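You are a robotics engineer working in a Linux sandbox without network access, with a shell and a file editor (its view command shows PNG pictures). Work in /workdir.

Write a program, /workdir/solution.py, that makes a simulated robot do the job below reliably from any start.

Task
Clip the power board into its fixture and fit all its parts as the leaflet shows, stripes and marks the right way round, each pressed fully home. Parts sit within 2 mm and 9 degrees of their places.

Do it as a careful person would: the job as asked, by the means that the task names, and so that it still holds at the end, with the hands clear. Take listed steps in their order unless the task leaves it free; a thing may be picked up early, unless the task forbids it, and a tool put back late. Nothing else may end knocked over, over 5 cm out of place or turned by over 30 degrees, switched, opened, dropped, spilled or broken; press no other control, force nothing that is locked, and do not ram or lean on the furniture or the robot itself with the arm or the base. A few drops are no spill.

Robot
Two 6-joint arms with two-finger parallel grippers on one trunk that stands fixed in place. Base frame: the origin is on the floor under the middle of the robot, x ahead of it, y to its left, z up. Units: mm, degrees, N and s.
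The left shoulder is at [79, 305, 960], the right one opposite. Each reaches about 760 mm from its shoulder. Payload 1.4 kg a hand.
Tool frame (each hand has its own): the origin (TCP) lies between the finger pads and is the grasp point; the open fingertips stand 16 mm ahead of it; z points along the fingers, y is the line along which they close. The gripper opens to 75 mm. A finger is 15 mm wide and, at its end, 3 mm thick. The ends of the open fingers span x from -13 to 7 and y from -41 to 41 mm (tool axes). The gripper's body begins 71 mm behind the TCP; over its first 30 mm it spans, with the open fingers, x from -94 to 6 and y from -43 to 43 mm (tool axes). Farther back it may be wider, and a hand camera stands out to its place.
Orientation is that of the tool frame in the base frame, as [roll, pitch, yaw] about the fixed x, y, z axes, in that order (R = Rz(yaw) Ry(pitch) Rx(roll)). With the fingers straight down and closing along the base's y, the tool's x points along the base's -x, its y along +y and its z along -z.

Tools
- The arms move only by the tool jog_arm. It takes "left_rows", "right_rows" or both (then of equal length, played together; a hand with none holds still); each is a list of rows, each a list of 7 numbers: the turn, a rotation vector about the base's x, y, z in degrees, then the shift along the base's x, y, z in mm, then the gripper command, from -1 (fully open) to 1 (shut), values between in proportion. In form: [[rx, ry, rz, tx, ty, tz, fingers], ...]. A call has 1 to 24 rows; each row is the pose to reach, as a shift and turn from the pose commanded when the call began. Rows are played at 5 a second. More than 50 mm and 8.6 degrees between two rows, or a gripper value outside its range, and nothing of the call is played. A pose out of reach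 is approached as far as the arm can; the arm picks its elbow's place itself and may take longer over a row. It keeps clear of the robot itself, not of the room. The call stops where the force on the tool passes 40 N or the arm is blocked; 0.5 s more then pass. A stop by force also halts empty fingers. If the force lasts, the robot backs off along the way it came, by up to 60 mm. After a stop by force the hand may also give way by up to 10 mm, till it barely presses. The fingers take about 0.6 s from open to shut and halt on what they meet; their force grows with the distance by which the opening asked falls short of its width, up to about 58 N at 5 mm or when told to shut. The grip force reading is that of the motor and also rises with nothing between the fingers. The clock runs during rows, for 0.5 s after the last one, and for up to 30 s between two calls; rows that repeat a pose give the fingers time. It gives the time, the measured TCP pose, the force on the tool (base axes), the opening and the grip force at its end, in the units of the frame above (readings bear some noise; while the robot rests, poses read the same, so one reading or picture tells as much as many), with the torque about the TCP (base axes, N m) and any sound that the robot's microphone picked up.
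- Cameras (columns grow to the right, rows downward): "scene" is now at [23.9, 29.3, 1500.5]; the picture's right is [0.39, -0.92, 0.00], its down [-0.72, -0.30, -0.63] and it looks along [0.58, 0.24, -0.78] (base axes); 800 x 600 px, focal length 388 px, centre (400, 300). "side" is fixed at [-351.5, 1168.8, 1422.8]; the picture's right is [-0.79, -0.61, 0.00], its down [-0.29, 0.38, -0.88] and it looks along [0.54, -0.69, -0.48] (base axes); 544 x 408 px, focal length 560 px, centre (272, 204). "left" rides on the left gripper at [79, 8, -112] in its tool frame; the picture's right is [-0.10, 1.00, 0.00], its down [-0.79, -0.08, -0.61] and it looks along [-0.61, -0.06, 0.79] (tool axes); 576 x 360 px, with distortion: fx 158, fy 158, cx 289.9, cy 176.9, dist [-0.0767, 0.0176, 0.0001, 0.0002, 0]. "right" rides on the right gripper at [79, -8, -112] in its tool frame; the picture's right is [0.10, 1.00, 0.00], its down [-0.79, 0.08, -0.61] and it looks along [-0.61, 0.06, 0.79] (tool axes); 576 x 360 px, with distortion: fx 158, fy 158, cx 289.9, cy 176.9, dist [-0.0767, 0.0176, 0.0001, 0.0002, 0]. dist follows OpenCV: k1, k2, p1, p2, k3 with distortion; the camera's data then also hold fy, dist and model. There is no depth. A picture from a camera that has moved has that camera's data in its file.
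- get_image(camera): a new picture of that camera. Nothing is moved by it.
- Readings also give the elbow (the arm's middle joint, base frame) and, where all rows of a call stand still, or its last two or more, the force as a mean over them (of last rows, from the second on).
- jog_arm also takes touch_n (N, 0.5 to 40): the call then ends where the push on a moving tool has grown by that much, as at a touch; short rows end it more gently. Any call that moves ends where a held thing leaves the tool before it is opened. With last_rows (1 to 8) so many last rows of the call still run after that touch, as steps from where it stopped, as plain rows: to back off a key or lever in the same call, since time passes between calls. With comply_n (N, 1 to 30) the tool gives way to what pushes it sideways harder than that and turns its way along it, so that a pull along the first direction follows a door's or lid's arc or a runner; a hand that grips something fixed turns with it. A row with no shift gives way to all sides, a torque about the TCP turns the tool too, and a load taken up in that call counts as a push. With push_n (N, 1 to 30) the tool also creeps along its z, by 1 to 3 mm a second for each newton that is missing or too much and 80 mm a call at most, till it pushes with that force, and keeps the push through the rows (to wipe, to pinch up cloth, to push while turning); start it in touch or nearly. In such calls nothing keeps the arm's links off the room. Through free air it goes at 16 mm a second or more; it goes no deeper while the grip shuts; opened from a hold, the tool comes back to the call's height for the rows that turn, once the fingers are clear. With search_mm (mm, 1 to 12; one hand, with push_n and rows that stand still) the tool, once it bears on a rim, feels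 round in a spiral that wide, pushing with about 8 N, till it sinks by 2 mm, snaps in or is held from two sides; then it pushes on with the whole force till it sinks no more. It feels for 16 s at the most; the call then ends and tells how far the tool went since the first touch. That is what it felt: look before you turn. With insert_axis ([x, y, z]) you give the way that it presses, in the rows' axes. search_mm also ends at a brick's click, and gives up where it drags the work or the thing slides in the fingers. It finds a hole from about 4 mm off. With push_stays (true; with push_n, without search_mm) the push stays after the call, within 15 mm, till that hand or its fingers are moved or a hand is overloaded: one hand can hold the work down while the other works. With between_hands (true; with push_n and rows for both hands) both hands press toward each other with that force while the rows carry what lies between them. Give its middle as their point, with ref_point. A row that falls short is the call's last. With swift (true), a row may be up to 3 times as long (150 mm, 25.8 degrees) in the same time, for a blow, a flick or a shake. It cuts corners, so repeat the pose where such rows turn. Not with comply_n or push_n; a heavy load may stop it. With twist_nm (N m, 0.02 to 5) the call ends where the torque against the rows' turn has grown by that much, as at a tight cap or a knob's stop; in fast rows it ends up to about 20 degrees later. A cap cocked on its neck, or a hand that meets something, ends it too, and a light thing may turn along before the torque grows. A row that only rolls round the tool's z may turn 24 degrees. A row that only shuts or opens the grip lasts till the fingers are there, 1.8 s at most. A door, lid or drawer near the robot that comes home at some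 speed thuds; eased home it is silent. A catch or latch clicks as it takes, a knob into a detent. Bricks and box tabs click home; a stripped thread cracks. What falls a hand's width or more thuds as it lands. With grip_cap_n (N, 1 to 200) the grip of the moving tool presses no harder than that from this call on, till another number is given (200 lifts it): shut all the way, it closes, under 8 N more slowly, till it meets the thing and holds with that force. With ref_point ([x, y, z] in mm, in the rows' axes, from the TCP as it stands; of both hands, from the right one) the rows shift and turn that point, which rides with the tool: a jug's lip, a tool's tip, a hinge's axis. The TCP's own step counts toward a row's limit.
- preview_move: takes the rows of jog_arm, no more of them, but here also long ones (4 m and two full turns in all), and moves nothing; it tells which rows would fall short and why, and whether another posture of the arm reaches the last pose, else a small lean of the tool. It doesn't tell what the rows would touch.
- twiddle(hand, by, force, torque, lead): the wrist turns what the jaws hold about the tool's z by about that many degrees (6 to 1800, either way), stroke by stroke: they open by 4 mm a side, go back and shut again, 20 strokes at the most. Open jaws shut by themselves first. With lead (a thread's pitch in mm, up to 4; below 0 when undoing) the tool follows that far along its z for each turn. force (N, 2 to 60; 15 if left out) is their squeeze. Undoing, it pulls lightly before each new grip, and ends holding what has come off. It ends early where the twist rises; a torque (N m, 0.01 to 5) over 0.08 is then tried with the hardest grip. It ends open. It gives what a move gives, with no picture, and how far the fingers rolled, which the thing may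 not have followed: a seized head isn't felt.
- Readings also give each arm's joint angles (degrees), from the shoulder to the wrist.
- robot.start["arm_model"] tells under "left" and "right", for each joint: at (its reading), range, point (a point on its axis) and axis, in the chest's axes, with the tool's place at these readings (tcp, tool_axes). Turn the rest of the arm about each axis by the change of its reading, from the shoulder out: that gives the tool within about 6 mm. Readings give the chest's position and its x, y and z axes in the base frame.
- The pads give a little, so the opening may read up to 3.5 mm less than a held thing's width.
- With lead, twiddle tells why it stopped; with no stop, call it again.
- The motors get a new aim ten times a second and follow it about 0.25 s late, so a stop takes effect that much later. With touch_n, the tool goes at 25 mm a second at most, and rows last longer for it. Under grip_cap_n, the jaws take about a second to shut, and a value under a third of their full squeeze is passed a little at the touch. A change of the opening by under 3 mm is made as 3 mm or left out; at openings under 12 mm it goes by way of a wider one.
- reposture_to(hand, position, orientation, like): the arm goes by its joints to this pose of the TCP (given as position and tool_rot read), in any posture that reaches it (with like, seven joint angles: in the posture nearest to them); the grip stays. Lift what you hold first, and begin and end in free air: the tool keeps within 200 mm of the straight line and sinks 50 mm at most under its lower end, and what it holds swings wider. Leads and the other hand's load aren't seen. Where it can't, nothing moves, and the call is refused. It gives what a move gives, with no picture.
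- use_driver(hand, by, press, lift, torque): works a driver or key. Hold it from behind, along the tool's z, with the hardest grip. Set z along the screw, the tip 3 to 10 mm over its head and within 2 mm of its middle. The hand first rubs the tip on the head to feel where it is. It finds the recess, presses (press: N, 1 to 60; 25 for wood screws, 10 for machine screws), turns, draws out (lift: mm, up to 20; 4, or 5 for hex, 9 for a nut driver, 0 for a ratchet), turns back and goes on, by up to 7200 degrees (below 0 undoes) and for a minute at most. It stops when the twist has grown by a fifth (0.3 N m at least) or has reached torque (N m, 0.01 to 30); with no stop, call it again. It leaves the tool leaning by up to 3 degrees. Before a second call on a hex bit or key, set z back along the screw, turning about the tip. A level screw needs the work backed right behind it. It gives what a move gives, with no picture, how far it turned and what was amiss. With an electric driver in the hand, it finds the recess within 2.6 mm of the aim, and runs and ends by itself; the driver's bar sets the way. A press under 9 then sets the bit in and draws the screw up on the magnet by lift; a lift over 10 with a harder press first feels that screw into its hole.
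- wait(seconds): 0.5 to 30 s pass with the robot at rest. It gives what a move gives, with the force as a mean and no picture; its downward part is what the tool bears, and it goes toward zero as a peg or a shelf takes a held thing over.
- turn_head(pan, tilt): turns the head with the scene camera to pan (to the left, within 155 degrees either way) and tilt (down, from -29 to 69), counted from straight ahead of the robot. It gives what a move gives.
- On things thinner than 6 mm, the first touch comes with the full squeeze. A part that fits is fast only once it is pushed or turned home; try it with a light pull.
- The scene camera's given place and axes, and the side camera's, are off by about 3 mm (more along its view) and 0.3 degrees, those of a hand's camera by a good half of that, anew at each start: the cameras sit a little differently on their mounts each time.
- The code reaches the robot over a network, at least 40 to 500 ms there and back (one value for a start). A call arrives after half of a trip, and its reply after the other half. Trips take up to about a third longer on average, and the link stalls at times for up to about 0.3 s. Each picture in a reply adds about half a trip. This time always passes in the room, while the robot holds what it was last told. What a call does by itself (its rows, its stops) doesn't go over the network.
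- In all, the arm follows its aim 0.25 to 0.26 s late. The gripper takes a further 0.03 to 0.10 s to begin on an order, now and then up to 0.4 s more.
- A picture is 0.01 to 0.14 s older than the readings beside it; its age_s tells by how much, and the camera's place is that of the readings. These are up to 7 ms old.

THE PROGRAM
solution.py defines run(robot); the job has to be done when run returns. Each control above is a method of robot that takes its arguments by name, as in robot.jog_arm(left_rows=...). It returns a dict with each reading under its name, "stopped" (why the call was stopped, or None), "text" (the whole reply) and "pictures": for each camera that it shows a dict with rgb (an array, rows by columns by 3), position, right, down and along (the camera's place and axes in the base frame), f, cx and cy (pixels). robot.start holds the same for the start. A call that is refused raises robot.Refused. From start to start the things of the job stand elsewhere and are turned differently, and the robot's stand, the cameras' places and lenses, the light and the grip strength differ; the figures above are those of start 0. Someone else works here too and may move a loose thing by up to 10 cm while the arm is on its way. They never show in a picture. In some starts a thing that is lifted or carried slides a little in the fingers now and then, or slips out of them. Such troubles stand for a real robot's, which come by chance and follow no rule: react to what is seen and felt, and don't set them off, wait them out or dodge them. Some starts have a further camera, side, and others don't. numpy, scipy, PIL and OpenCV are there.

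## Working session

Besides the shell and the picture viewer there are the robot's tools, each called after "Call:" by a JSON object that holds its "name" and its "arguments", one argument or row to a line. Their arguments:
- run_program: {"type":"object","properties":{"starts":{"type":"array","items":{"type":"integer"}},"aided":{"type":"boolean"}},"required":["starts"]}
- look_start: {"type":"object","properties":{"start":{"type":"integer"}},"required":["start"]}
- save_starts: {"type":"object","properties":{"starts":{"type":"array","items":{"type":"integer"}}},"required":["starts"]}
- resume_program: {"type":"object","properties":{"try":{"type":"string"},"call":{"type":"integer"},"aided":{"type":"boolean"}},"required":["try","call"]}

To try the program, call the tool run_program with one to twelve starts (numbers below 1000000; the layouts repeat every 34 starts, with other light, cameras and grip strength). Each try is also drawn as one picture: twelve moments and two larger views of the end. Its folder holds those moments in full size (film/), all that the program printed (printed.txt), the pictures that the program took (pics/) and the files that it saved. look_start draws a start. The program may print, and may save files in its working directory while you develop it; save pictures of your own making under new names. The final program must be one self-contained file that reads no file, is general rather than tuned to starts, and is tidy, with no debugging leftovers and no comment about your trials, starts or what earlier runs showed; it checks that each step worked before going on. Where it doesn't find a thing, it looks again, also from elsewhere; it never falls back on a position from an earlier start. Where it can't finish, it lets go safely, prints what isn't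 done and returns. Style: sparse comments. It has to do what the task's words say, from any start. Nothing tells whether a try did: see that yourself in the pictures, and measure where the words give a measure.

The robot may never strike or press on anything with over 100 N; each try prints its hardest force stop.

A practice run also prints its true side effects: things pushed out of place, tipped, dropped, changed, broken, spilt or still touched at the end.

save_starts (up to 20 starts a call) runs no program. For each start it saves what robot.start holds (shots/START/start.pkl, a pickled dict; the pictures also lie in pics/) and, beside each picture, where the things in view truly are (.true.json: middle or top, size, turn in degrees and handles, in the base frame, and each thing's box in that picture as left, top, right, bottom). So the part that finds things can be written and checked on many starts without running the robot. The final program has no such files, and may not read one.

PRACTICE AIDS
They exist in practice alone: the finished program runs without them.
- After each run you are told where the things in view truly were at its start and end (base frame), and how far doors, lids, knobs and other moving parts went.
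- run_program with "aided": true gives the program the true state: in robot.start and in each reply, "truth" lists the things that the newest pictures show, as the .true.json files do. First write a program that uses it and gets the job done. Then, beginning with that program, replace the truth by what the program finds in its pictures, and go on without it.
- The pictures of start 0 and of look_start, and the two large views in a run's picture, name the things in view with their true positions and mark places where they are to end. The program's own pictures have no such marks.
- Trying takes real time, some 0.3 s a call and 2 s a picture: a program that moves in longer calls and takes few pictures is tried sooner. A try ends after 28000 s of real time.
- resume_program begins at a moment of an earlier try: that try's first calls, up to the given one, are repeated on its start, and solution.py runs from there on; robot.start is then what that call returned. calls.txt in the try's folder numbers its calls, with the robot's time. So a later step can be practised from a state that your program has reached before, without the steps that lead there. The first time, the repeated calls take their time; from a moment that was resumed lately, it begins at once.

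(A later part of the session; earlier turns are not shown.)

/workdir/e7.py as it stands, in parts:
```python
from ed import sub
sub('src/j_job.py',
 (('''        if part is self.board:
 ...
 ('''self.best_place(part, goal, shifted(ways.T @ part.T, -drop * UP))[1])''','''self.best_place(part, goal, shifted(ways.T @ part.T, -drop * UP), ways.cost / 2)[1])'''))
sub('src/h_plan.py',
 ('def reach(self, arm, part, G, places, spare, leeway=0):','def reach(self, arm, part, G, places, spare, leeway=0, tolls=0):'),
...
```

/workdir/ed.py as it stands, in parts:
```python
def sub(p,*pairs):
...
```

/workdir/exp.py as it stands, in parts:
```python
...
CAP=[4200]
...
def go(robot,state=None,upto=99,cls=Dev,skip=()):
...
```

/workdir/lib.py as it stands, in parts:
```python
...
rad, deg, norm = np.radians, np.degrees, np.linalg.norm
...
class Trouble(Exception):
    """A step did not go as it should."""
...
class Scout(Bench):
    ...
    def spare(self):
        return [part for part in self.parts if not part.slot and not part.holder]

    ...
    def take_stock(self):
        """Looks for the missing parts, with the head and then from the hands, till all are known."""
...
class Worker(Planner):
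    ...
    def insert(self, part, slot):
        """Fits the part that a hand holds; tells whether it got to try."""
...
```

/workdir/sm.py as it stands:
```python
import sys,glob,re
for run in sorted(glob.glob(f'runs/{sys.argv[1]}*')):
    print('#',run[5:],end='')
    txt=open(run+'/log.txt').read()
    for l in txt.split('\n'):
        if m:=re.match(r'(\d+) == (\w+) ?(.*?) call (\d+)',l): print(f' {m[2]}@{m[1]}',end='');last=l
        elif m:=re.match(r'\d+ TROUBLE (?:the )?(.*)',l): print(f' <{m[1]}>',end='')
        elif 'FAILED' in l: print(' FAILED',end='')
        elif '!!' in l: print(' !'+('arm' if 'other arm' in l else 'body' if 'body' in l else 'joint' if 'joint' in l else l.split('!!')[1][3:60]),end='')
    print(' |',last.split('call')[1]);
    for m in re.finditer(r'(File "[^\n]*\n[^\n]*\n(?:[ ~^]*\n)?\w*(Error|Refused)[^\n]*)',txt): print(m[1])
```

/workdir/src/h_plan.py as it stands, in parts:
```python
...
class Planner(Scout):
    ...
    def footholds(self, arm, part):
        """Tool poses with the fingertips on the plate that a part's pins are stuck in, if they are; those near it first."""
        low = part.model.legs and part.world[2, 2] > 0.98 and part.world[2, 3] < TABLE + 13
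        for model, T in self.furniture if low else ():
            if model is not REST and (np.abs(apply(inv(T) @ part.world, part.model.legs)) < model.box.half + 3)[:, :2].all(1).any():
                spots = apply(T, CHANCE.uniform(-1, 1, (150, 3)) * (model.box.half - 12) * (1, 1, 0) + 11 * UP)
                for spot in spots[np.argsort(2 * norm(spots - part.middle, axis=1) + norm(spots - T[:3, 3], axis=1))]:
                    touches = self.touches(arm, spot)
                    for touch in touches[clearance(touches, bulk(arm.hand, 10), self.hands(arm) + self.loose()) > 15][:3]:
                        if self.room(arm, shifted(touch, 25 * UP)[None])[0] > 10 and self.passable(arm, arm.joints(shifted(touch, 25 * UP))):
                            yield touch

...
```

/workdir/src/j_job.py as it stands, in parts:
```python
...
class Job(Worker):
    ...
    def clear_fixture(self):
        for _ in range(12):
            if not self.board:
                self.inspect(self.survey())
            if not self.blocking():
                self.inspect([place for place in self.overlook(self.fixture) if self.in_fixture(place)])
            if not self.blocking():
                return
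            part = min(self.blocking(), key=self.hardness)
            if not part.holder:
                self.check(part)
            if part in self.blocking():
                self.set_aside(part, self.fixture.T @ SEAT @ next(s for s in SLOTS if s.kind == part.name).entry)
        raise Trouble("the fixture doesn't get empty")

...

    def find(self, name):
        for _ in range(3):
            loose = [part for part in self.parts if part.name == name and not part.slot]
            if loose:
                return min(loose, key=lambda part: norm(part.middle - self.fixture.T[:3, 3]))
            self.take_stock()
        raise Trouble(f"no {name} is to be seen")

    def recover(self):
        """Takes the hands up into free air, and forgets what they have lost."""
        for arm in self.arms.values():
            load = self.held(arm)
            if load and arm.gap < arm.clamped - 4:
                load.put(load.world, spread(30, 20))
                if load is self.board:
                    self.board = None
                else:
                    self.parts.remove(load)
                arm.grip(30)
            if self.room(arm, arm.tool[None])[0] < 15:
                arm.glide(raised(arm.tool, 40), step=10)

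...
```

```bash
cd /workdir; cat > e8.py <<'E'
from ed import sub
sub('src/j_job.py',('''        if not self.board:
            self.clear_fixture()
        board, fixture''','''        if not self.board or self.mishap and not self.board.holder:
            self.clear_fixture()
        board, fixture'''),
(('    def find(self, name):','    def recover(self):'),'''    def find(self, name):
        if name not in [part.name for part in self.spare()]:
            self.take_stock()
        for part in sorted(self.spare(), key=lambda part: norm(part.middle - self.fixture.middle)):
            if part.name == name:
                return part
        raise Trouble(f"no {name} is to be seen")

'''))
sub('src/h_plan.py',('(150, 3)) * (model.box.half','(60, 3)) * (model.box.half'))
E
python e8.py; grep -n "def find(self" -A12 src/j_job.py; python build.py; cat > solution.py <<'E'
import sys; sys.path.insert(0,'/workdir')
from exp import *
CAP[0]=3700
def run(robot): go(robot)
E
cat mock.py | head -30
```

```text
226:    def find(self, name):
227-        if name not in [part.name for part in self.spare()]:
228-            self.take_stock()
229-        for part in sorted(self.spare(), key=lambda part: norm(part.middle - self.fixture.middle)):
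230-            if part.name == name:
231-                return part
232-        raise Trouble(f"no {name} is to be seen")
233-
234-    def recover(self):
235-        """Takes the hands up into free air, and forgets what they have lost."""
236-        for arm in self.arms.values():
237-            load = self.held(arm)
238-            if load and arm.gap < arm.clamped - 4:
from vz2 import *
class Mock:
    Refused=KeyError
    def __init__(s,b):
        s.start={'t':0};s.T={h:a.order for h,a in b.arms.items()};s.gap={h:a.gap for h,a in b.arms.items()};s.t=0;s.b=b;s.width=None
        s.pics=pickle.load(open('/workdir/shots/0/start.pkl','rb'))['pictures']
    def reply(s):
        r=dict(t=s.t,text='',stopped=None)
        for h,T in s.T.items():
            r.update({h+'_position':T[:3,3],h+'_tool_rot':Rotation.from_matrix(T[:3,:3]).as_euler('xyz',degrees=True),h+'_force':[0,0,0],h+'_finger_gap':s.gap[h],h+'_joint angles':[0]*7})
        return r
    def jog_arm(s,**k):
        for h,a in s.b.arms.items():
            if h+'_rows' in k:
                json.dumps(k);r=k[h+'_rows'][-1];s.t+=len(k[h+'_rows'])/5+.8
                q=inverse(h,pose(rotation(rad(r[:3]))@a.order[:3,:3],a.order[:3,3]+r[3:6]))
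                s.T[h]=forward(h,q-np.clip(a.lead,-a.friction,a.friction)-a.droop-a.strain/STIFFNESS);s.gap[h]=37.5*(1-r[6]) or s.width or 0
        return s.reply()
    def reposture_to(s,**k): return s.reply()
    def turn_head(s,**k): return s.reply()
    def preview_move(s,**k): json.dumps(k);print('preview');return s.reply()
    def get_image(s,camera): return dict(s.reply(),pictures=s.pics)
def mocked(name):
    b=offline(name);m=Mock(b);b.rig.robot=Counted(m);b.rig.reply=m.reply();b.note=lambda *a:0;b.mark=print
    for p in b.parts: p.credit=0
    os.makedirs('/tmp/mock',exist_ok=True);os.chdir('/tmp/mock')
    def seize(arm,part): m.width=squared(part.kind,inv(arm.tool)@part.world)[1];return Job.seize(b,arm,part)
    b.seize=seize;b.examine=lambda *a:True;b.unmoved=lambda *a:True;View.observe=lambda *a:True;View.glance=lambda s,t:t.world
    for p in b.parts+[b.board]: p.rivals=[]
    return b
```

Call:
{"name": "run_program", "arguments": {
  "starts": [136,137,138,139,140,141,142,143],
  "aided": true
}}

```text
start 136: the program ran to its end; ended at 1192 s after 697 calls; force stops 0; side effects: pb board is still touched; picture: runs/046_start136/film.png
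truly, at the start (base frame, mm): power board middle [473.0, 584.0, 763.0], turned -154.0 degrees; signal header middle [611.0, 58.0, 746.0], turned -21.0 degrees; small capacitor middle [463.0, 198.0, 749.0], turned 99.0 degrees; small capacitor middle [657.0, -78.0, 748.0], turned 151.0 degrees; board relay middle [504.0, 203.0, 754.0], turned -111.0 degrees; board relay middle [394.0, -172.0, 753.0], turned -86.0 degrees; ring choke middle [261.0, 592.0, 758.0], turned -173.0 degrees; transformer middle [502.0, -254.0, 759.0], turned -86.0 degrees; three-way terminal middle [284.0, 354.0, 747.0], turned -124.0 degrees; four-way terminal middle [343.0, 62.0, 747.0], turned -125.0 degrees; large capacitor middle [221.0, 641.0, 752.0], turned 151.0 degrees; large capacitor middle [235.0, 473.0, 752.0], turned 72.0 degrees; finned regulator middle [671.0, 148.0, 751.0], turned -112.0 degrees; cartridge fuse middle [530.0, 198.0, 746.0], turned -50.0 degrees; narrow kitting plate middle [325.0, 504.0, 744.0], turned -79.0 degrees; front left swing clip middle [441.0, 327.0, 759.0], turned to 0.0 degrees (shut 0.0, open 90.0)
truly, at the end (base frame, mm): power board middle [491.0, 228.0, 802.0], turned -79.0 degrees; signal header middle [611.0, 58.0, 746.0], turned -21.0 degrees; small capacitor middle [463.0, 150.0, 749.0], turned 92.0 degrees; small capacitor middle [657.0, -78.0, 748.0], turned 151.0 degrees; board relay middle [385.0, 24.0, 753.0], turned -140.0 degrees; board relay middle [394.0, -172.0, 753.0], turned -86.0 degrees; ring choke middle [261.0, 592.0, 758.0], turned -173.0 degrees; transformer middle [502.0, -254.0, 759.0], turned -86.0 degrees; three-way terminal middle [284.0, 354.0, 747.0], turned -124.0 degrees; four-way terminal middle [343.0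, 62.0, 747.0], turned -125.0 degrees; large capacitor middle [221.0, 641.0, 752.0], turned 151.0 degrees; large capacitor middle [235.0, 473.0, 752.0], turned 72.0 degrees; finned regulator middle [671.0, 148.0, 751.0], turned -112.0 degrees; front left swing clip middle [441.0, 327.0, 759.0], turned to -0.0 degrees (shut 0.0, open 90.0); back left swing clip middle [503.0, 340.0, 759.0], turned to -0.0 degrees (shut 0.0, open 90.0); front right swing clip middle [484.0, 114.0, 759.0], turned to 0.0 degrees (shut 0.0, open 90.0)
truly, parts that move: front left swing clip turns from 0 (shut) to 90 (open) degrees: 0 at the start, 0 to 0 on the way, -0 at the end; back left swing clip turns from 0 (shut) to 90 (open) degrees: 0 at the start, 0 to 0 on the way, -0 at the end; front right swing clip turns from 0 (shut) to 90 (open) degrees: 0 at the start, 0 to 0 on the way, 0 at the end; back right swing clip turns from 0 (shut) to 90 (open) degrees: 0 at the start, 0 to 0 on the way, 0 at the end
failed lay the board in

start 137: the program ran to its end; ended at 773 s after 350 calls; force stops 0; side effects: none; picture: runs/046_start137/film.png
truly, at the start (base frame, mm): power board middle [641.0, 305.0, 763.0], turned 50.0 degrees; signal header middle [251.0, -128.0, 746.0], turned 116.0 degrees; small capacitor middle [327.0, -495.0, 748.0], turned 49.0 degrees; small capacitor middle [565.0, -225.0, 748.0], turned -29.0 degrees; board relay middle [522.0, -321.0, 753.0], turned 16.0 degrees; board relay middle [410.0, -136.0, 756.0], turned -145.0 degrees; ring choke middle [371.0, 81.0, 756.0], turned -137.0 degrees; transformer middle [321.0, -22.0, 759.0], turned -173.0 degrees; three-way terminal middle [633.0, -29.0, 747.0], turned -152.0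 degrees; four-way terminal middle [507.0, -134.0, 749.0], turned -108.0 degrees; large capacitor middle [322.0, 125.0, 752.0], turned -65.0 degrees; large capacitor middle [463.0, -36.0, 754.0], turned 150.0 degrees; finned regulator middle [214.0, -460.0, 751.0], turned -119.0 degrees; cartridge fuse middle [194.0, -394.0, 745.0], turned -160.0 degrees; front left swing clip middle [466.0, 44.0, 759.0], turned to 0.0 degrees (shut 0.0, open 90.0); front right swing clip middle [413.0, -167.0, 759.0], turned to 0.0 degrees (shut 0.0, open 90.0)
truly, at the end (base frame, mm): power board middle [641.0, 305.0, 763.0], turned 50.0 degrees; signal header middle [251.0, -128.0, 746.0], turned 116.0 degrees; small capacitor middle [327.0, -495.0, 748.0], turned 49.0 degrees; small capacitor middle [565.0, -225.0, 748.0], turned -29.0 degrees; board relay middle [522.0, -321.0, 753.0], turned 16.0 degrees; board relay middle [338.0, -95.0, 753.0], turned -120.0 degrees; ring choke middle [371.0, 81.0, 756.0], turned -137.0 degrees; transformer middle [321.0, -22.0, 759.0], turned -173.0 degrees; three-way terminal middle [633.0, -29.0, 747.0], turned -152.0 degrees; four-way terminal middle [304.0, -149.0, 747.0], turned -60.0 degrees; large capacitor middle [322.0, 125.0, 752.0], turned -65.0 degrees; large capacitor middle [546.0, 92.0, 752.0], turned 176.0 degrees; finned regulator middle [214.0, -460.0, 751.0], turned -119.0 degrees; cartridge fuse middle [194.0, -394.0, 745.0], turned -160.0 degrees; front left swing clip middle [466.0, 44.0, 759.0], turned to 0.0 degrees (shut 0.0, open 90.0); board rest middle [571.0, 249.0, 748.0], turned -94.0 degrees
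truly, parts that move: front left swing clip turns from 0 (shut) to 90 (open) degrees: 0 at the start, 0 to 0 on the way, 0 at the end; front right swing clip turns from 0 (shut) to 90 (open) degrees: 0 at the start, 0 to 0 on the way, 0 at the end; back right swing clip turns from 0 (shut) to 90 (open) degrees: 0 at the start, 0 to 0 on the way, 0 at the end; back left swing clip turns from 0 (shut) to 90 (open) degrees: 0 at the start, 0 to 0 on the way, 0 at the end
failed lay the board in

start 138: the program ran to its end; ended at 2743 s after 1279 calls; force stops 0; side effects: none; picture: runs/046_start138/film.png
truly, at the start (base frame, mm): power board middle [474.0, 330.0, 767.0], turned 65.0 degrees; signal header middle [305.0, -77.0, 746.0], turned -134.0 degrees; small capacitor middle [694.0, -66.0, 748.0], turned -51.0 degrees; small capacitor middle [608.0, -195.0, 748.0], turned 1.0 degrees; board relay middle [412.0, -99.0, 753.0], turned -104.0 degrees; board relay middle [576.0, -382.0, 753.0], turned -93.0 degrees; ring choke middle [260.0, 61.0, 756.0], turned 105.0 degrees; transformer middle [337.0, -352.0, 759.0], turned -155.0 degrees; three-way terminal middle [224.0, 409.0, 747.0], turned 72.0 degrees; four-way terminal middle [573.0, 20.0, 747.0], turned 79.0 degrees; large capacitor middle [430.0, 102.0, 754.0], turned -80.0 degrees; large capacitor middle [243.0, 272.0, 752.0], turned 82.0 degrees; finned regulator middle [268.0, -275.0, 751.0], turned -75.0 degrees; cartridge fuse middle [347.0, 111.0, 761.0], turned -106.0 degrees; front left swing clip middle [401.0, 184.0, 759.0], turned to 0.0 degrees (shut 0.0, open 90.0); front right swing clip middle [408.0, -33.0, 759.0], turned to 0.0 degrees (shut 0.0, open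 90.0)
truly, at the end (base frame, mm): power board middle [436.0, 77.0, 760.0], turned -88.0 degrees; signal header middle [432.0, -7.0, 757.0], turned -88.0 degrees; small capacitor middle [430.0, 44.0, 762.0], turned -92.0 degrees; small capacitor middle [431.0, 19.0, 762.0], turned 92.0 degrees; board relay middle [390.0, 95.0, 759.0], turned -89.0 degrees; board relay middle [391.0, 57.0, 759.0], turned -88.0 degrees; ring choke middle [428.0, 143.0, 763.0], turned 92.0 degrees; transformer middle [472.0, 57.0, 765.0], turned -88.0 degrees; three-way terminal middle [388.0, 139.0, 759.0], turned -90.0 degrees; four-way terminal middle [392.0, 11.0, 759.0], turned -88.0 degrees; large capacitor middle [470.0, 109.0, 770.0], turned -88.0 degrees; large capacitor middle [470.0, 146.0, 769.0], turned -88.0 degrees; finned regulator middle [474.0, 8.0, 768.0], turned -89.0 degrees; cartridge fuse middle [339.0, 114.0, 745.0], turned -87.0 degrees; narrow kitting plate middle [316.0, 378.0, 744.0], turned -88.0 degrees
truly, parts that move: front left swing clip turns from 0 (shut) to 90 (open) degrees: 0 at the start, 0 to 90 on the way, 90 at the end; front right swing clip turns from 0 (shut) to 90 (open) degrees: 0 at the start, 0 to 90 on the way, 90 at the end; back right swing clip turns from 0 (shut) to 90 (open) degrees: 0 at the start, 0 to 90 on the way, 90 at the end; back left swing clip turns from 0 (shut) to 90 (open) degrees: 0 at the start, 0 to 90 on the way, 90 at the end
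failed fit the fuse
failed see that all parts sit right

start 139: the program ran to its end; ended at 742 s after 348 calls; force stops 0; side effects: pb board is still touched; picture: runs/046_start139/film.png
truly, at the start (base frame, mm): power board middle [589.0, 427.0, 765.0], turned 32.0 degrees; signal header middle [287.0, -270.0, 746.0], turned 52.0 degrees; small capacitor middle [435.0, -20.0, 749.0], turned -1.0 degrees; small capacitor middle [565.0, -189.0, 748.0], turned -28.0 degrees; board relay middle [342.0, -17.0, 753.0], turned -155.0 degrees; board relay middle [296.0, 7.0, 753.0], turned -69.0 degrees; ring choke middle [362.0, 179.0, 756.0], turned -123.0 degrees; transformer middle [509.0, 22.0, 760.0], turned -133.0 degrees; three-way terminal middle [336.0, 513.0, 747.0], turned 170.0 degrees; four-way terminal middle [610.0, -257.0, 747.0], turned 53.0 degrees; large capacitor middle [553.0, 226.0, 752.0], turned -32.0 degrees; large capacitor middle [320.0, 254.0, 752.0], turned 11.0 degrees; finned regulator middle [252.0, -155.0, 751.0], turned -143.0 degrees; cartridge fuse middle [311.0, 142.0, 745.0], turned -15.0 degrees; front right swing clip middle [433.0, -65.0, 759.0], turned to 0.0 degrees (shut 0.0, open 90.0); wide kitting plate middle [421.0, -256.0, 749.0], turned -97.0 degrees
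truly, at the end (base frame, mm): power board middle [590.0, 428.0, 764.0], turned 30.0 degrees; signal header middle [287.0, -270.0, 746.0], turned 52.0 degrees; small capacitor middle [310.0, -124.0, 748.0], turned 19.0 degrees; small capacitor middle [565.0, -189.0, 748.0], turned -28.0 degrees; board relay middle [342.0, -17.0, 753.0], turned -155.0 degrees; board relay middle [296.0, 7.0, 753.0], turned -69.0 degrees; ring choke middle [362.0, 179.0, 756.0], turned -123.0 degrees; transformer middle [619.0, 63.0, 759.0], turned -103.0 degrees; four-way terminal middle [610.0, -257.0, 747.0], turned 53.0 degrees; large capacitor middle [553.0, 226.0, 752.0], turned -32.0 degrees; large capacitor middle [320.0, 254.0, 752.0], turned 11.0 degrees; finned regulator middle [252.0, -155.0, 751.0], turned -143.0 degrees; cartridge fuse middle [311.0, 142.0, 745.0], turned -15.0 degrees; board rest middle [550.0, 367.0, 748.0], turned -75.0 degrees; narrow kitting plate middle [407.0, 356.0, 744.0], turned -97.0 degrees; back left swing clip middle [523.0, 144.0, 759.0], turned to 0.0 degrees (shut 0.0, open 90.0)
truly, parts that move: front right swing clip turns from 0 (shut) to 90 (open) degrees: 0 at the start, 0 to 0 on the way, 0 at the end; front left swing clip turns from 0 (shut) to 90 (open) degrees: 0 at the start, 0 to 0 on the way, 0 at the end; back left swing clip turns from 0 (shut) to 90 (open) degrees: 0 at the start, 0 to 0 on the way, 0 at the end; back right swing clip turns from 0 (shut) to 90 (open) degrees: 0 at the start, 0 to 0 on the way, 0 at the end
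failed lay the board in

start 140: the program ran to its end; ended at 3700 s after 2193 calls; force stops 5, the hardest at 51 N; side effects: pb big2 is still touched; picture: runs/046_start140/film.png
truly, at the start (base frame, mm): power board middle [605.0, 404.0, 766.0], turned -110.0 degrees; signal header middle [460.0, -381.0, 746.0], turned 174.0 degrees; small capacitor middle [443.0, -20.0, 749.0], turned 24.0 degrees; small capacitor middle [415.0, 34.0, 749.0], turned 60.0 degrees; board relay middle [199.0, -202.0, 753.0], turned -128.0 degrees; board relay middle [484.0, -227.0, 753.0], turned -66.0 degrees; ring choke middle [581.0, 189.0, 756.0], turned -68.0 degrees; transformer middle [359.0, -411.0, 759.0], turned 85.0 degrees; three-way terminal middle [299.0, 253.0, 747.0], turned -106.0 degrees; four-way terminal middle [217.0, -79.0, 747.0], turned -34.0 degrees; large capacitor middle [479.0, 225.0, 752.0], turned 23.0 degrees; large capacitor middle [465.0, 94.0, 754.0], turned 126.0 degrees; finned regulator middle [508.0, -148.0, 751.0], turned -59.0 degrees; cartridge fuse middle [407.0, -60.0, 757.0], turned -103.0 degrees; front left swing clip middle [423.0, 169.0, 759.0], turned to 0.0 degrees (shut 0.0, open 90.0); back left swing clip middle [485.0, 155.0, 759.0], turned to 0.0 degrees (shut 0.0, open 90.0)
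truly, at the end (base frame, mm): power board middle [429.0, 56.0, 760.0], turned -103.0 degrees; signal header middle [404.0, -23.0, 757.0], turned -103.0 degrees; small capacitor middle [410.0, 2.0, 762.0], turned 77.0 degrees; small capacitor middle [416.0, 26.0, 762.0], turned -103.0 degrees; board relay middle [403.0, 71.0, 762.0], turned -111.0 degrees; board relay middle [388.0, 85.0, 759.0], turned -103.0 degrees; ring choke middle [437.0, 122.0, 763.0], turned -102.0 degrees; transformer middle [459.0, 28.0, 765.0], turned -103.0 degrees; three-way terminal middle [398.0, 128.0, 759.0], turned -103.0 degrees; four-way terminal middle [370.0, 4.0, 759.0], turned -103.0 degrees; large capacitor middle [479.0, 225.0, 752.0], turned 23.0 degrees; large capacitor middle [468.0, 81.0, 775.0], turned -106.0 degrees; finned regulator middle [448.0, -20.0, 768.0], turned -103.0 degrees; cartridge fuse middle [426.0, 72.0, 766.0], turned 77.0 degrees; back left swing clip middle [480.0, 152.0, 759.0], turned to 90.0 degrees (shut 0.0, open 90.0); front left swing clip middle [426.0, 165.0, 759.0], turned to 89.9 degrees (shut 0.0, open 90.0)
truly, parts that move: front left swing clip turns from 0 (shut) to 90 (open) degrees: 0 at the start, 0 to 90 on the way, 89.9 at the end; back left swing clip turns from 0 (shut) to 90 (open) degrees: 0 at the start, 0 to 90 on the way, 90 at the end; front right swing clip turns from 0 (shut) to 90 (open) degrees: 0 at the start, 0 to 90 on the way, 90 at the end; back right swing clip turns from 0 (shut) to 90 (open) degrees: 0 at the start, 0 to 90 on the way, 88 at the end
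failed fit the relay

start 141: the program ran to its end; ended at 3482 s after 1255 calls; force stops 0; side effects: none; picture: runs/046_start141/film.png
truly, at the start (base frame, mm): power board middle [619.0, 277.0, 767.0], turned -119.0 degrees; signal header middle [285.0, -306.0, 746.0], turned 33.0 degrees; small capacitor middle [321.0, -498.0, 748.0], turned 169.0 degrees; small capacitor middle [275.0, -216.0, 748.0], turned -94.0 degrees; board relay middle [427.0, -195.0, 753.0], turned 53.0 degrees; board relay middle [295.0, -81.0, 753.0], turned -129.0 degrees; ring choke middle [438.0, 152.0, 756.0], turned -124.0 degrees; transformer middle [319.0, -142.0, 759.0], turned 15.0 degrees; three-way terminal middle [299.0, 214.0, 747.0], turned -100.0 degrees; four-way terminal middle [252.0, -413.0, 747.0], turned 73.0 degrees; large capacitor middle [344.0, 109.0, 752.0], turned 158.0 degrees; large capacitor middle [426.0, -33.0, 754.0], turned 5.0 degrees; finned regulator middle [640.0, -94.0, 751.0], turned 173.0 degrees; cartridge fuse middle [340.0, 3.0, 745.0], turned -23.0 degrees; front left swing clip middle [454.0, 80.0, 759.0], turned to 0.0 degrees (shut 0.0, open 90.0); narrow kitting plate middle [400.0, 284.0, 744.0], turned -97.0 degrees
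truly, at the end (base frame, mm): power board middle [473.0, -32.0, 760.0], turned -97.0 degrees; signal header middle [456.0, -114.0, 757.0], turned -97.0 degrees; small capacitor middle [459.0, -88.0, 762.0], turned 83.0 degrees; small capacitor middle [462.0, -63.0, 762.0], turned -98.0 degrees; board relay middle [429.0, -7.0, 759.0], turned -97.0 degrees; board relay middle [295.0, -81.0, 753.0], turned -129.0 degrees; ring choke middle [474.0, 34.0, 763.0], turned -97.0 degrees; transformer middle [319.0, -142.0, 759.0], turned 15.0 degrees; three-way terminal middle [299.0, 214.0, 747.0], turned -100.0 degrees; four-way terminal middle [252.0, -413.0, 747.0], turned 73.0 degrees; large capacitor middle [344.0, 109.0, 752.0], turned 158.0 degrees; large capacitor middle [561.0, -263.0, 752.0], turned 113.0 degrees; finned regulator middle [640.0, -94.0, 751.0], turned 173.0 degrees; cartridge fuse middle [468.0, -16.0, 766.0], turned -97.0 degrees; back left swing clip middle [513.0, 69.0, 759.0], turned to 90.0 degrees (shut 0.0, open 90.0); board rest middle [559.0, 228.0, 748.0], turned -105.0 degrees
truly, parts that move: front left swing clip turns from 0 (shut) to 90 (open) degrees: 0 at the start, 0 to 90 on the way, 90 at the end; front right swing clip turns from 0 (shut) to 90 (open) degrees: 0 at the start, 0 to 90 on the way, 90 at the end; back right swing clip turns from 0 (shut) to 90 (open) degrees: 0 at the start, 0 to 90 on the way, 90 at the end; back left swing clip turns from 0 (shut) to 90 (open) degrees: 0 at the start, 0 to 90 on the way, 90 at the end
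failed fit the relay
failed fit the relay
failed fit the four-way terminal

start 142: the program ran to its end; ended at 1766 s after 704 calls; force stops 0; side effects: none; picture: runs/046_start142/film.png
truly, at the start (base frame, mm): power board middle [561.0, 343.0, 766.0], turned 91.0 degrees; signal header middle [368.0, -201.0, 746.0], turned 106.0 degrees; small capacitor middle [562.0, -204.0, 748.0], turned -50.0 degrees; small capacitor middle [526.0, -120.0, 749.0], turned -27.0 degrees; board relay middle [532.0, -49.0, 754.0], turned 175.0 degrees; board relay middle [639.0, -75.0, 753.0], turned 165.0 degrees; ring choke middle [315.0, 112.0, 756.0], turned 139.0 degrees; transformer middle [673.0, -147.0, 759.0], turned 50.0 degrees; three-way terminal middle [525.0, 138.0, 747.0], turned -14.0 degrees; four-way terminal middle [405.0, -337.0, 747.0], turned -40.0 degrees; large capacitor middle [623.0, 46.0, 752.0], turned -118.0 degrees; large capacitor middle [376.0, -110.0, 752.0], turned -156.0 degrees; finned regulator middle [570.0, -121.0, 754.0], turned 102.0 degrees; cartridge fuse middle [531.0, -7.0, 746.0], turned -7.0 degrees; front left swing clip middle [477.0, 52.0, 759.0], turned to 0.0 degrees (shut 0.0, open 90.0); narrow kitting plate middle [379.0, 239.0, 744.0], turned -84.0 degrees
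truly, at the end (base frame, mm): power board middle [521.0, -52.0, 760.0], turned -84.0 degrees; signal header middle [368.0, -201.0, 746.0], turned 106.0 degrees; small capacitor middle [562.0, -204.0, 748.0], turned -50.0 degrees; small capacitor middle [327.0, 23.0, 748.0], turned 0.0 degrees; board relay middle [390.0, -8.0, 753.0], turned -120.0 degrees; board relay middle [639.0, -75.0, 753.0], turned 165.0 degrees; ring choke middle [507.0, 13.0, 763.0], turned 95.0 degrees; transformer middle [673.0, -147.0, 759.0], turned 50.0 degrees; three-way terminal middle [525.0, 138.0, 747.0], turned -14.0 degrees; four-way terminal middle [405.0, -337.0, 747.0], turned -40.0 degrees; large capacitor middle [623.0, 46.0, 752.0], turned -118.0 degrees; large capacitor middle [376.0, -110.0, 752.0], turned -156.0 degrees; finned regulator middle [351.0, -53.0, 751.0], turned 120.0 degrees; cartridge fuse middle [512.0, -36.0, 766.0], turned -84.0 degrees; back right swing clip middle [560.0, -154.0, 759.0], turned to 90.0 degrees (shut 0.0, open 90.0); power board leaflet middle [860.0, 35.0, 873.0], turned -102.0 degrees
truly, parts that move: front left swing clip turns from 0 (shut) to 90 (open) degrees: 0 at the start, 0 to 90 on the way, 90 at the end; front right swing clip turns from 0 (shut) to 90 (open) degrees: 0 at the start, 0 to 90 on the way, 90 at the end; back right swing clip turns from 0 (shut) to 90 (open) degrees: 0 at the start, 0 to 90 on the way, 90 at the end; back left swing clip turns from 0 (shut) to 90 (open) degrees: 0 at the start, 0 to 90 on the way, 90 at the end
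failed fit the header
failed fit the choke
failed fit the small capacitor

start 143: the program ran to its end; ended at 694 s after 317 calls; force stops 0; side effects: pb board is still touched; picture: runs/046_start143/film.png
truly, at the start (base frame, mm): power board middle [637.0, 318.0, 767.0], turned -96.0 degrees; signal header middle [509.0, -159.0, 746.0], turned 50.0 degrees; small capacitor middle [304.0, 9.0, 748.0], turned -88.0 degrees; small capacitor middle [310.0, -42.0, 748.0], turned -95.0 degrees; board relay middle [626.0, -321.0, 753.0], turned 119.0 degrees; board relay middle [479.0, -36.0, 754.0], turned -144.0 degrees; ring choke middle [337.0, -17.0, 756.0], turned 96.0 degrees; transformer middle [607.0, -198.0, 759.0], turned -127.0 degrees; three-way terminal middle [512.0, 496.0, 747.0], turned 146.0 degrees; four-way terminal middle [387.0, -448.0, 747.0], turned -150.0 degrees; large capacitor middle [338.0, 449.0, 752.0], turned -3.0 degrees; large capacitor middle [342.0, 153.0, 752.0], turned -102.0 degrees; finned regulator middle [297.0, -233.0, 751.0], turned 178.0 degrees; cartridge fuse middle [330.0, -114.0, 745.0], turned -176.0 degrees; front left swing clip middle [450.0, 107.0, 759.0], turned to 0.0 degrees (shut 0.0, open 90.0); front right swing clip middle [447.0, -111.0, 759.0], turned to 0.0 degrees (shut 0.0, open 90.0)
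truly, at the end (base frame, mm): power board middle [664.0, 318.0, 764.0], turned -95.0 degrees; signal header middle [509.0, -159.0, 746.0], turned 50.0 degrees; small capacitor middle [304.0, 9.0, 748.0], turned -88.0 degrees; small capacitor middle [310.0, -42.0, 748.0], turned -95.0 degrees; board relay middle [626.0, -321.0, 753.0], turned 119.0 degrees; board relay middle [285.0, 120.0, 746.0], turned -70.0 degrees; ring choke middle [337.0, -17.0, 756.0], turned 96.0 degrees; transformer middle [607.0, -198.0, 759.0], turned -127.0 degrees; three-way terminal middle [512.0, 496.0, 747.0], turned 146.0 degrees; four-way terminal middle [387.0, -448.0, 747.0], turned -150.0 degrees; large capacitor middle [338.0, 449.0, 752.0], turned -3.0 degrees; large capacitor middle [342.0, 153.0, 752.0], turned -102.0 degrees; finned regulator middle [297.0, -233.0, 751.0], turned 178.0 degrees; cartridge fuse middle [330.0, -114.0, 745.0], turned -176.0 degrees; board rest middle [594.0, 320.0, 748.0], turned -78.0 degrees; back left swing clip middle [514.0, 106.0, 759.0], turned to 0.0 degrees (shut 0.0, open 90.0)
truly, parts that move: front left swing clip turns from 0 (shut) to 90 (open) degrees: 0 at the start, 0 to 0 on the way, 0 at the end; front right swing clip turns from 0 (shut) to 90 (open) degrees: 0 at the start, 0 to 0 on the way, 0 at the end; back left swing clip turns from 0 (shut) to 90 (open) degrees: 0 at the start, 0 to 0 on the way, 0 at the end; back right swing clip turns from 0 (shut) to 90 (open) degrees: 0 at the start, 0 to 0 on the way, 0 at the end
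failed lay the board in
```

```bash
cd /workdir; python sm.py 046 | cut -c1-2200
```

```text
# 046_start136 0@0 1@76 2@128 <board doesn't go into its fixture @attempt> <board doesn't go into its fixture @attempt> <board doesn't go into its fixture @attempt> <board doesn't go into its fixture @attempt> <board doesn't go into its fixture @attempt> <board doesn't go into its fixture @attempt> <board doesn't go into its fixture @attempt> <board doesn't go into its fixture @attempt> <board doesn't go into its fixture @attempt> <board doesn't go into its fixture @attempt> FAILED |  63 cpu 27 MB 214
# 046_start137 0@0 1@90 <four-way terminal is not where it was @set_aside.pick.check> 2@272 <there is no good grasp on the board @attempt.lay_board> <there is no good grasp on the board @attempt.lay_board> <there is no good grasp on the board @attempt.lay_board> <there is no good grasp on the board @attempt.lay_board> <there is no good grasp on the board @attempt.lay_board> <there is no good grasp on the board @attempt.lay_board> <there is no good grasp on the board @attempt.lay_board> <there is no good grasp on the board @attempt.lay_board> <fuse is not where it was @clear_fixture.set_aside.pick> <there is no good grasp on the board @attempt.lay_board> FAILED |  125 cpu 96 MB 218
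# 046_start138 0@0 1@85 2@253 3@293 4@310 5@325 6@339 7@363 8@517 9@696 <fuse is not where it was @fill.fit_part.check> <fuse is not where it was @set_aside.shove.check> <fuse is not where it was @fill.fit_part.check> <no hand can get at the fuse @fit_part.fetch.set_aside> <no hand can get at the fuse @fit_part.fetch.set_aside> <no hand can get at the fuse @fit_part.fetch.set_aside> <no hand can get at the fuse @fit_part.fetch.set_aside> <no hand can get at the fuse @fit_part.fetch.set_aside> <no hand can get at the fuse @fit_part.fetch.set_aside> <no hand can get at the fuse @fit_part.fetch.set_aside> FAILED 10@1146 11@1222 12@1420 13@1535 14@1603 15@1672 !heard: snap'] 16@1805 !heard: snap'] 17@1934 18@2006 <left hand doesn't get to where it should @gauge.meet.travel> <left hand doesn't get to where it should @gauge.meet.travel> !heard: snap'] 19@2235 <left hand doesn't get to where it should @fit_part.fetch.pick> !heard: snap'] 20@2399 !heard: snap'] 21@2702 <no hand can get at the fuse @fit_part.fetch.set_aside> <no hand can get at the fuse @fit_part.fetch.set_aside> <no hand can get at the fuse @fit_part.fetch.set_aside> <no hand can get at the fuse @fit_part.fetch.set_aside> <no hand can get at the fuse @fit_part.fetch.set_aside> <no hand can get at the fuse @fit_part.fetch.set_aside> <no hand can get at the fuse @fit_part.fetch.set_aside> <no hand can get at the fuse @fit_part.fetch.set_aside> <no hand can get at the fuse @fit_part.fetch.set_aside> <no hand can get at the fuse @fit_part.fetch.set_aside> FAILED 22@2707 end@2743 |  1279 cpu 758 MB 513
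# 046_start139 0@0 1@152 2@328 <left hand doesn't get to where it should @lay_board.fetch.pick> <left hand doesn't get to where it should @lay_board.fetch.pick> <left hand doesn't get to where it should @lay_board.fetch.pick> <left hand doesn't get to where it should @lay_board.fetch.pick> <left hand doesn't get to where it should @lay_board.fetch.pick> <left hand doesn't get to where it should @lay_board.fetch.pick> <left hand doesn't get to where it should @lay_board.fetch.pick> <left hand doesn't get to where it should @lay_board.fetch.pick> <left hand doesn't get to where it should @lay_board.fetch.pick> <left hand doesn't get to where it should @lay_board.fetch.pick> FAILED |  115 cpu 113 MB 216
# 046_start140 0@0 1@132 <small capacitor is not where it was @attempt.clear_fixture.check> <header is not where it was @attempt.clear_fixture.check> 2@498 3@536 4@551 5@565 6@581 7@604 8@681 9@773 !heard: snap'] 10@940 11@998 12@1117 13@1276 14@1327 <fuse doesn't sit right @fill.fit_part.insert> <fuse is not where it was @fit_part.fetch.pick> <fuse is not where it was @fit_part.fetch.pick> !heard: pop'] !heard: snap'] <relay doesn't sit right @fill.fit_part.insert> <relay is not where it was @fit_part.fetch.pick> !stopped in row 9 (right hand): the arm was blocked; the c !stopped in row 11 (right hand): the arm was blocked; the  !stopped in row 6 (right hand): the force on the tool pass !stopped in row 6 (right hand): the force on the tool pass <right arm has no clear way @gauge.gauge.meet> <relay doesn't go in @go_on_to.fill.fit_part> <relay doesn't go in @go_on_to.fill.fit_part> <left hand doesn't get to where it should @insert.push_home.dab> <relay doesn't go in @go_on_to.fill.fit_part> FAILED 15@2429 <left hand doesn't get to where it should @insert.push_home.dab> <left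 hand doesn't get to where it should @insert.push_home.dab> !stopped in row 7 (left hand): the force on the tool passe <relay doesn't go in @go_on_to.fill.fit_part> !stopped in row 7 (left hand): the force on the tool passe !stopped in row 6 (left hand): the force on the tool passe !arm <relay doesn't sit right @fill.fit_part.insert> !heard: snap'] 16@3031 !heard: snap'] 17@3150 18@3237 !heard: snap'] 19@3426 <large capacitor doesn't go in @go_on_to.fill.fit_part> FAILED |  2017 cpu 635 MB 476
# 046_start141 0@0 1@81 2@213 3@269 4@286 5@306 6@347 7@364 8@519 9@714 !heard: snap'] 10@810 11@908 <small capacitor doesn't go in @go_on_to.fill.fit_part> 12@1285 <left hand doesn't get to where it should @gauge.meet.travel> 13@1543 <fuse doesn't sit right @fill.fit_part.insert> <fuse is not where it was @fit_part.fetch.pick> <fuse is not where it was @fill.fit_part.check> <fuse is not where it was @fill.fit_part.check> <fuse is not where it was @fit_part.fetch.pick> <fuse is not where it was @fetch.set_aside.pick> <fuse is not where it was @fill.fit_part.check> <no hand can get at the fuse @fit_part.fetch.set_aside> <no hand can get at the fuse @fit_part.fetch.set_aside> <no hand can get at the fuse @fit_part.fetch.set_aside> FAILED 14@2217 <fuse is not where it was @fill.fit_part.check> <fuse is not where it was @fetch.set_aside.pick> <fuse is not where it was @fetch.set_aside.pick> <fuse is not where it was @fetch.set_aside.pick> <no hand can get at the fuse @fit_part.fetch.set_aside> <fuse is not where it was @fill.fit_part.check> <fuse is not where it was @fill.fit_part.check> <fuse is not where it was @fill.fit_part.check> <fuse is not where it was @fill.fit_part.check> <fuse is not where it was @fill.fit_part.check> FAILED 15@2839 <fuse is not where it was @fill.fit_part.check>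 <fuse is not where it was @fetch.set_aside.pick> <fuse is not where it was @fill.fit_part.check> <fuse is not where it was @fill.fit_part.check> <fuse is not where it was @fill.fit_part.check> <fuse is not where it was @fill.fit_part.check> <fuse is not where it was @fill.fit_part.check> <fuse is not where it was @fill.fit_part.check> <fuse is not where it was @fill.fit_part.check> <fuse is not where it was @fill.fit_part.check> FAILED |  1121 cpu 925 MB 337
# 046_start142 0@0 1@119 2@319 3@378 4@408 5@432 6@456 7@477 8@597 <no hand can get at the header @fit_part.fetch.set_aside> <no hand can get at the header @fit_part.fetch.set_aside> <no hand can get at the header @fit_part.fetch.set_aside> <no hand can get at the header @fit_part.fetch.set_aside> <no hand can get at the header @fit_part.fetch.set_aside> <no hand can get at the header @fit_part.fetch.set_aside> <no hand can get at the header @fit_part.fetch.set_aside> <no hand can get at the header @fit_part.fetch.set_aside> <no hand can get at the header @fit_part.fetch.set_aside> <no hand can get at the header @fit_part.fetch.set_aside> FAILED 9@676 !heard: snap'] 10@919 <fuse doesn't sit right @fill.fit_part.insert> <fuse is not where it was @fit_part.fetch.pick> <fuse is not where it was @fetch.set_aside.pick> <fuse is not where it was @fit_part.fetch.pick> <fuse is not where it was @fit_part.fetch.pick> <fuse is not where it was @fit_part.fetch.pick> <no hand can get at the fuse @fit_part.fetch.set_aside> <no hand can get at the fuse @fit_part.fetch.set_aside> <no hand can get at the fuse @fit_part.fetch.set_aside> <no hand can get at the fuse @fit_part.fetch.set_aside> FAILED 11@1697 <no hand can get at the fuse @fit_part.fetch.set_aside> <no hand can get at the fuse @fit_part.fetch.set_aside> <no hand can get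 at the fuse @fit_part.fetch.set_aside> <no hand can get at the fuse @fit_part.fetch.set_aside> <no hand can get at the fuse @fit_part.fetch.set_aside> <no hand can get at the fuse @fit_part.fetch.set_aside> <no hand can get at the fuse @fit_part.fetch.set_aside> <no hand can get at the fuse @fit_part.fetch.set_aside> <no hand can get at the fuse @fit_part.fetch.set_aside> <no hand can get at the fuse @fit_part.fetch.set_aside> FAILED |  684 cpu 547 MB 289
# 046_start143 0@0 1@80 <relay is not where it was @set_aside.put_down.check> 2@152 <left hand doesn't get to where it should @lay_board.fetch.pick> <left hand doesn't get to where it should @lay_board.fetch.pick> <left hand doesn't get to where it should @lay_board.fetch.pick> <left hand doesn't get to where it should @clear_fixture.set_aside.pick> <fuse is not where it was @clear_fixture.set_aside.pick> <left hand doesn't get to where it should @lay_board.fetch.pick> <left hand doesn't get to where it should @lay_board.fetch.pick> <left hand doesn't get to where it should @lay_board.fetch.pick> <left hand doesn't get to where it should @lay_board.fetch.pick> <left hand doesn't get to where it should @lay_board.fetch.pick> FAILED |  68 cpu 39 MB 196
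```

```bash
cd /workdir; for r in runs/046*; do echo $r $(ls $r/shot*.png | wc -l) $(ls $r/pics | grep -c png) $(stat -c %y $r/state0.pkl | cut -c12-19) $(stat -c %y $r/log.txt | cut -c12-19) $(stat -c %y $r/film.png | cut -c12-19) $(tail -1 $r/log.txt | cut -d' ' -f1); done; head -5 runs/046_start136/calls.txt; nproc; uptime
```

```text
runs/046_start136 219 226 08:18:04 08:56:53 00:00:00 1192
runs/046_start137 146 153 08:17:43 08:35:53 00:00:00 772
runs/046_start138 349 363 08:18:04 09:46:54 00:00:00 2743
runs/046_start139 88 95 08:17:45 08:35:45 00:00:00 742
runs/046_start140 542 557 08:17:46 11:18:25 00:00:00 3698
runs/046_start141 370 406 08:18:06 09:54:33 00:00:00 3482
runs/046_start142 216 233 08:17:45 09:05:31 00:00:00 1766
runs/046_start143 87 94 08:18:05 08:35:46 00:00:00 694
1 3.3 s jog_arm
2 6.4 s jog_arm
3 7.8 s turn_head
4 8.0 s get_image
5 18.6 s jog_arm
2
 11:22:47 up 14:39,  0 users,  load average: 1.43, 0.59, 0.21
```

```bash
cd /workdir; cat lg.py; python lg.py 046_start136 128 260 | cut -c1-140 | head -70
```

```text
import sys,glob,re
run=sorted(glob.glob(f'runs/{sys.argv[1]}*'))[0] if not glob.glob(f'runs/{sys.argv[1]}') else f'runs/{sys.argv[1]}';a,b=map(float,sys.argv[2:4]);drop=sys.argv[4] if len(sys.argv)>4 else 'board 0|fixture 0|furn'
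dabs=[]
for l in open(run+'/log.txt'):
    m=re.match(r'(\d+) ',l)
    if m: t=int(m[1])
    if not a<=t<=b or re.search(drop,l): continue
    l=re.sub(r'\s+',' ',l).replace('[ ','[').replace('np.int64','').replace('array','').replace('. ',' ').replace('.]',']').replace('-0 ','0 ').replace(', ',',').replace(' 0.',' .').replace('-0.','-.')
    if ' dab ' in l: dabs.append(l);continue
    if dabs: print(dabs[-1],'z:',' '.join(d.split(']')[1].split()[-1] for d in dabs[:-1]));dabs=[]
    print(l[:170])
128 == 2 lay the board in call 63 cpu 27 MB 214 
132 weigh 2 [(0,0,4983),(1,0,-672)] 
132 plan board 1.09 left ((44),([-16 ,-7.8,19 ,127.2,-127.2,0.2])) 
144 seize left True 45.4 44 [-.6 0 0 0 .2 0 ] 
229 dab 14 [-1.4 -1.3 .1] [-1.4 1.8 .7 8.2] 5.2  z: 8.6 7.6 8.2 8.1 7.7 7.9 9.3 9.3 8.1 8.5 8 7.6 9.3
232 TROUBLE the board doesn't go into its fixture @attempt 
```

```bash
cd /workdir; python lg.py 046_start136 0 128 | cut -c1-140; ls runs/046_start136 | grep "odd\|scene"; cat tl.py | head -20; cat fits.py; cat sv.py
```

```text
0 == 0 find the things call 0 cpu 0 MB 131 
76 ident 16 [514.1 204.7] relay 1140 m0.86 p0.95 | 
76 weigh 8 [(0,0,416),(1,0,245),(2,0,204),(6,0,199)] 
76 == 1 empty the fixture call 40 cpu 20 MB 214 
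93 see 17 l relay .84 600 .9 [2 -1 1 -1 -1 -1] |T -1 -1 -1 y-1 t1 
103 see 18 l relay .87 162 .92 [0 0 0 0 0 0] |T -1 -1 -1 y-1 t1 
105 see 19 l relay .85 155 .94 [0 0 0 0 0 0] |T -1 -1 -1 y-1 t2 
109 seize left True 12.1 13 [0 .5 0 .1 0 -.1] 
111 weigh 4 [(0,0,44),(2,-50,31),(3,-50,24),(1,-50,5)] 
111 see 20 l relay .81 45 .89 [0 0 0 0 -4 0] |T -1 -1 -1 y0 t2 
120 see 21 l relay .93 163 .85 [2 -2 0 1 -1 1] |T -2 -2 -1 y0 t1 
125 see 22 l relay .88 490 .93 [1 0 0 -1 1 0] |T -2 -2 -1 y1 t0 
128 == 2 lay the board in call 63 cpu 27 MB 214 
odd001.jpg
odd024.jpg
odd097.jpg
odd203.jpg
odd311.jpg
scene001.pkl
scene001.png
scene024.pkl
scene024.png
scene097.pkl
scene097.png
scene203.pkl
scene203.png
scene311.pkl
scene311.png
# tl.py RUN x y r n0 n1 count : crops of a board place over time
from vz2 import *
run=sys.argv[1];x,y,r,n0,n1,count=map(int,sys.argv[2:8]);R=glob.glob(f'runs/{run}')[0];out=[]
for n in range(n0,n1):
    if not os.path.exists(f:=f'{R}/fit{n:03d}.pkl'): continue
    d=pickle.load(open(f,'rb'))
    if d['name']=='board' and d['match']>.5:
        c=apply(d['T'],(x,y,12));P=apply(inv(d['camera']),c)
        if P[2]<190 and abs(P[0])<P[2] and abs(P[1])<.8*P[2]: out.append((n,c,P[2]))
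ims=[]
for k in sorted(set(np.linspace(0,len(out)-1,count).astype(int))):
    n,c,far=out[k];i=crop(rec(run,n)[0],c,int(158*r/far),200,.7);cv2.putText(i,f'{n}',(2,12),0,.45,(0,255,255),1);ims.append(i)
mont(ims,'v/'+(sys.argv[8:]+['a'])[0]+'.png',5,1)
import sys,cv2,glob,numpy as np
from mont import mont
run=glob.glob(f'runs/{sys.argv[1]}*')[0];ns=[]
for a in sys.argv[3:]:
    p=list(map(int,a.split(':')));ns+=list(range(*p)) if len(p)>1 else p
ims=[]
for n in ns:
    i=cv2.imread(f'{run}/fit{n:03d}.jpg')
    if i is not None: cv2.putText(i,str(n),(2,14),0,.5,(0,255,255),1);ims.append(i)
mont(ims,'v/a.png',int(sys.argv[2]),.8)
from ds import *
ims=[]
for a in sys.argv[1:]:
    s,n=a.split(':');R=f'038_start{s}' if len(s)<3 else s;P,d=rec(R,int(n));b=bench('runs/'+R);S=b.sieve(P,d['place'])
    now=[dict(t,name=NAME.get(t['name'],t['name'])) for t in d['true']];t=min((t for t in now if t['name'] in KINDS),key=lambda t:norm(t['centre'][:2]-d['place'][:2]))
    paint=max(KINDS[t['name']].model.solids,key=lambda s:s.half.prod()).paint
    ev=S.evidence(paint)[S.pad:-S.pad,S.pad:-S.pad];i=S.seen[...,::-1].copy();uv=P.project(np.array(t['centre'],float))-S.box[:2]
    cv2.circle(i,tuple(uv.astype(int).tolist()),1,(0,0,255),-1)
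    i=np.hstack([i[::-1,::-1],np.dstack([128+127*ev[::-1,::-1]]*3)]).astype(np.uint8);i=cv2.resize(i,None,fx=300/i.shape[1],fy=300/i.shape[1]);cv2.putText(i,a,(2,12),0,.4,(0,255,255),1);ims.append(i)
mont(ims,'v/a.png',4,1)
```

```bash
cd /workdir; rm -f v/*; python - <<'E'
import cv2,numpy as np
r='runs/046_start136/'
ims=[]
for n in ('001','024'):
    i=cv2.imread(r+f'odd{n}.jpg');u=int(420-198/2);v=int(210-(530-500)/2)
    ims.append(cv2.resize(np.hstack([i[v-40:v+70,u-80:u+60],i[420+v-40:420+v+70,u-80:u+60]]),None,fx=3,fy=3,interpolation=cv2.INTER_CUBIC))
a=np.vstack(ims);s=cv2.imread(r+'scene024.png');s=cv2.resize(s,(840,525))
cv2.imwrite('v/a.png',np.vstack([a,s]))
E
```

```text
(no output)
```

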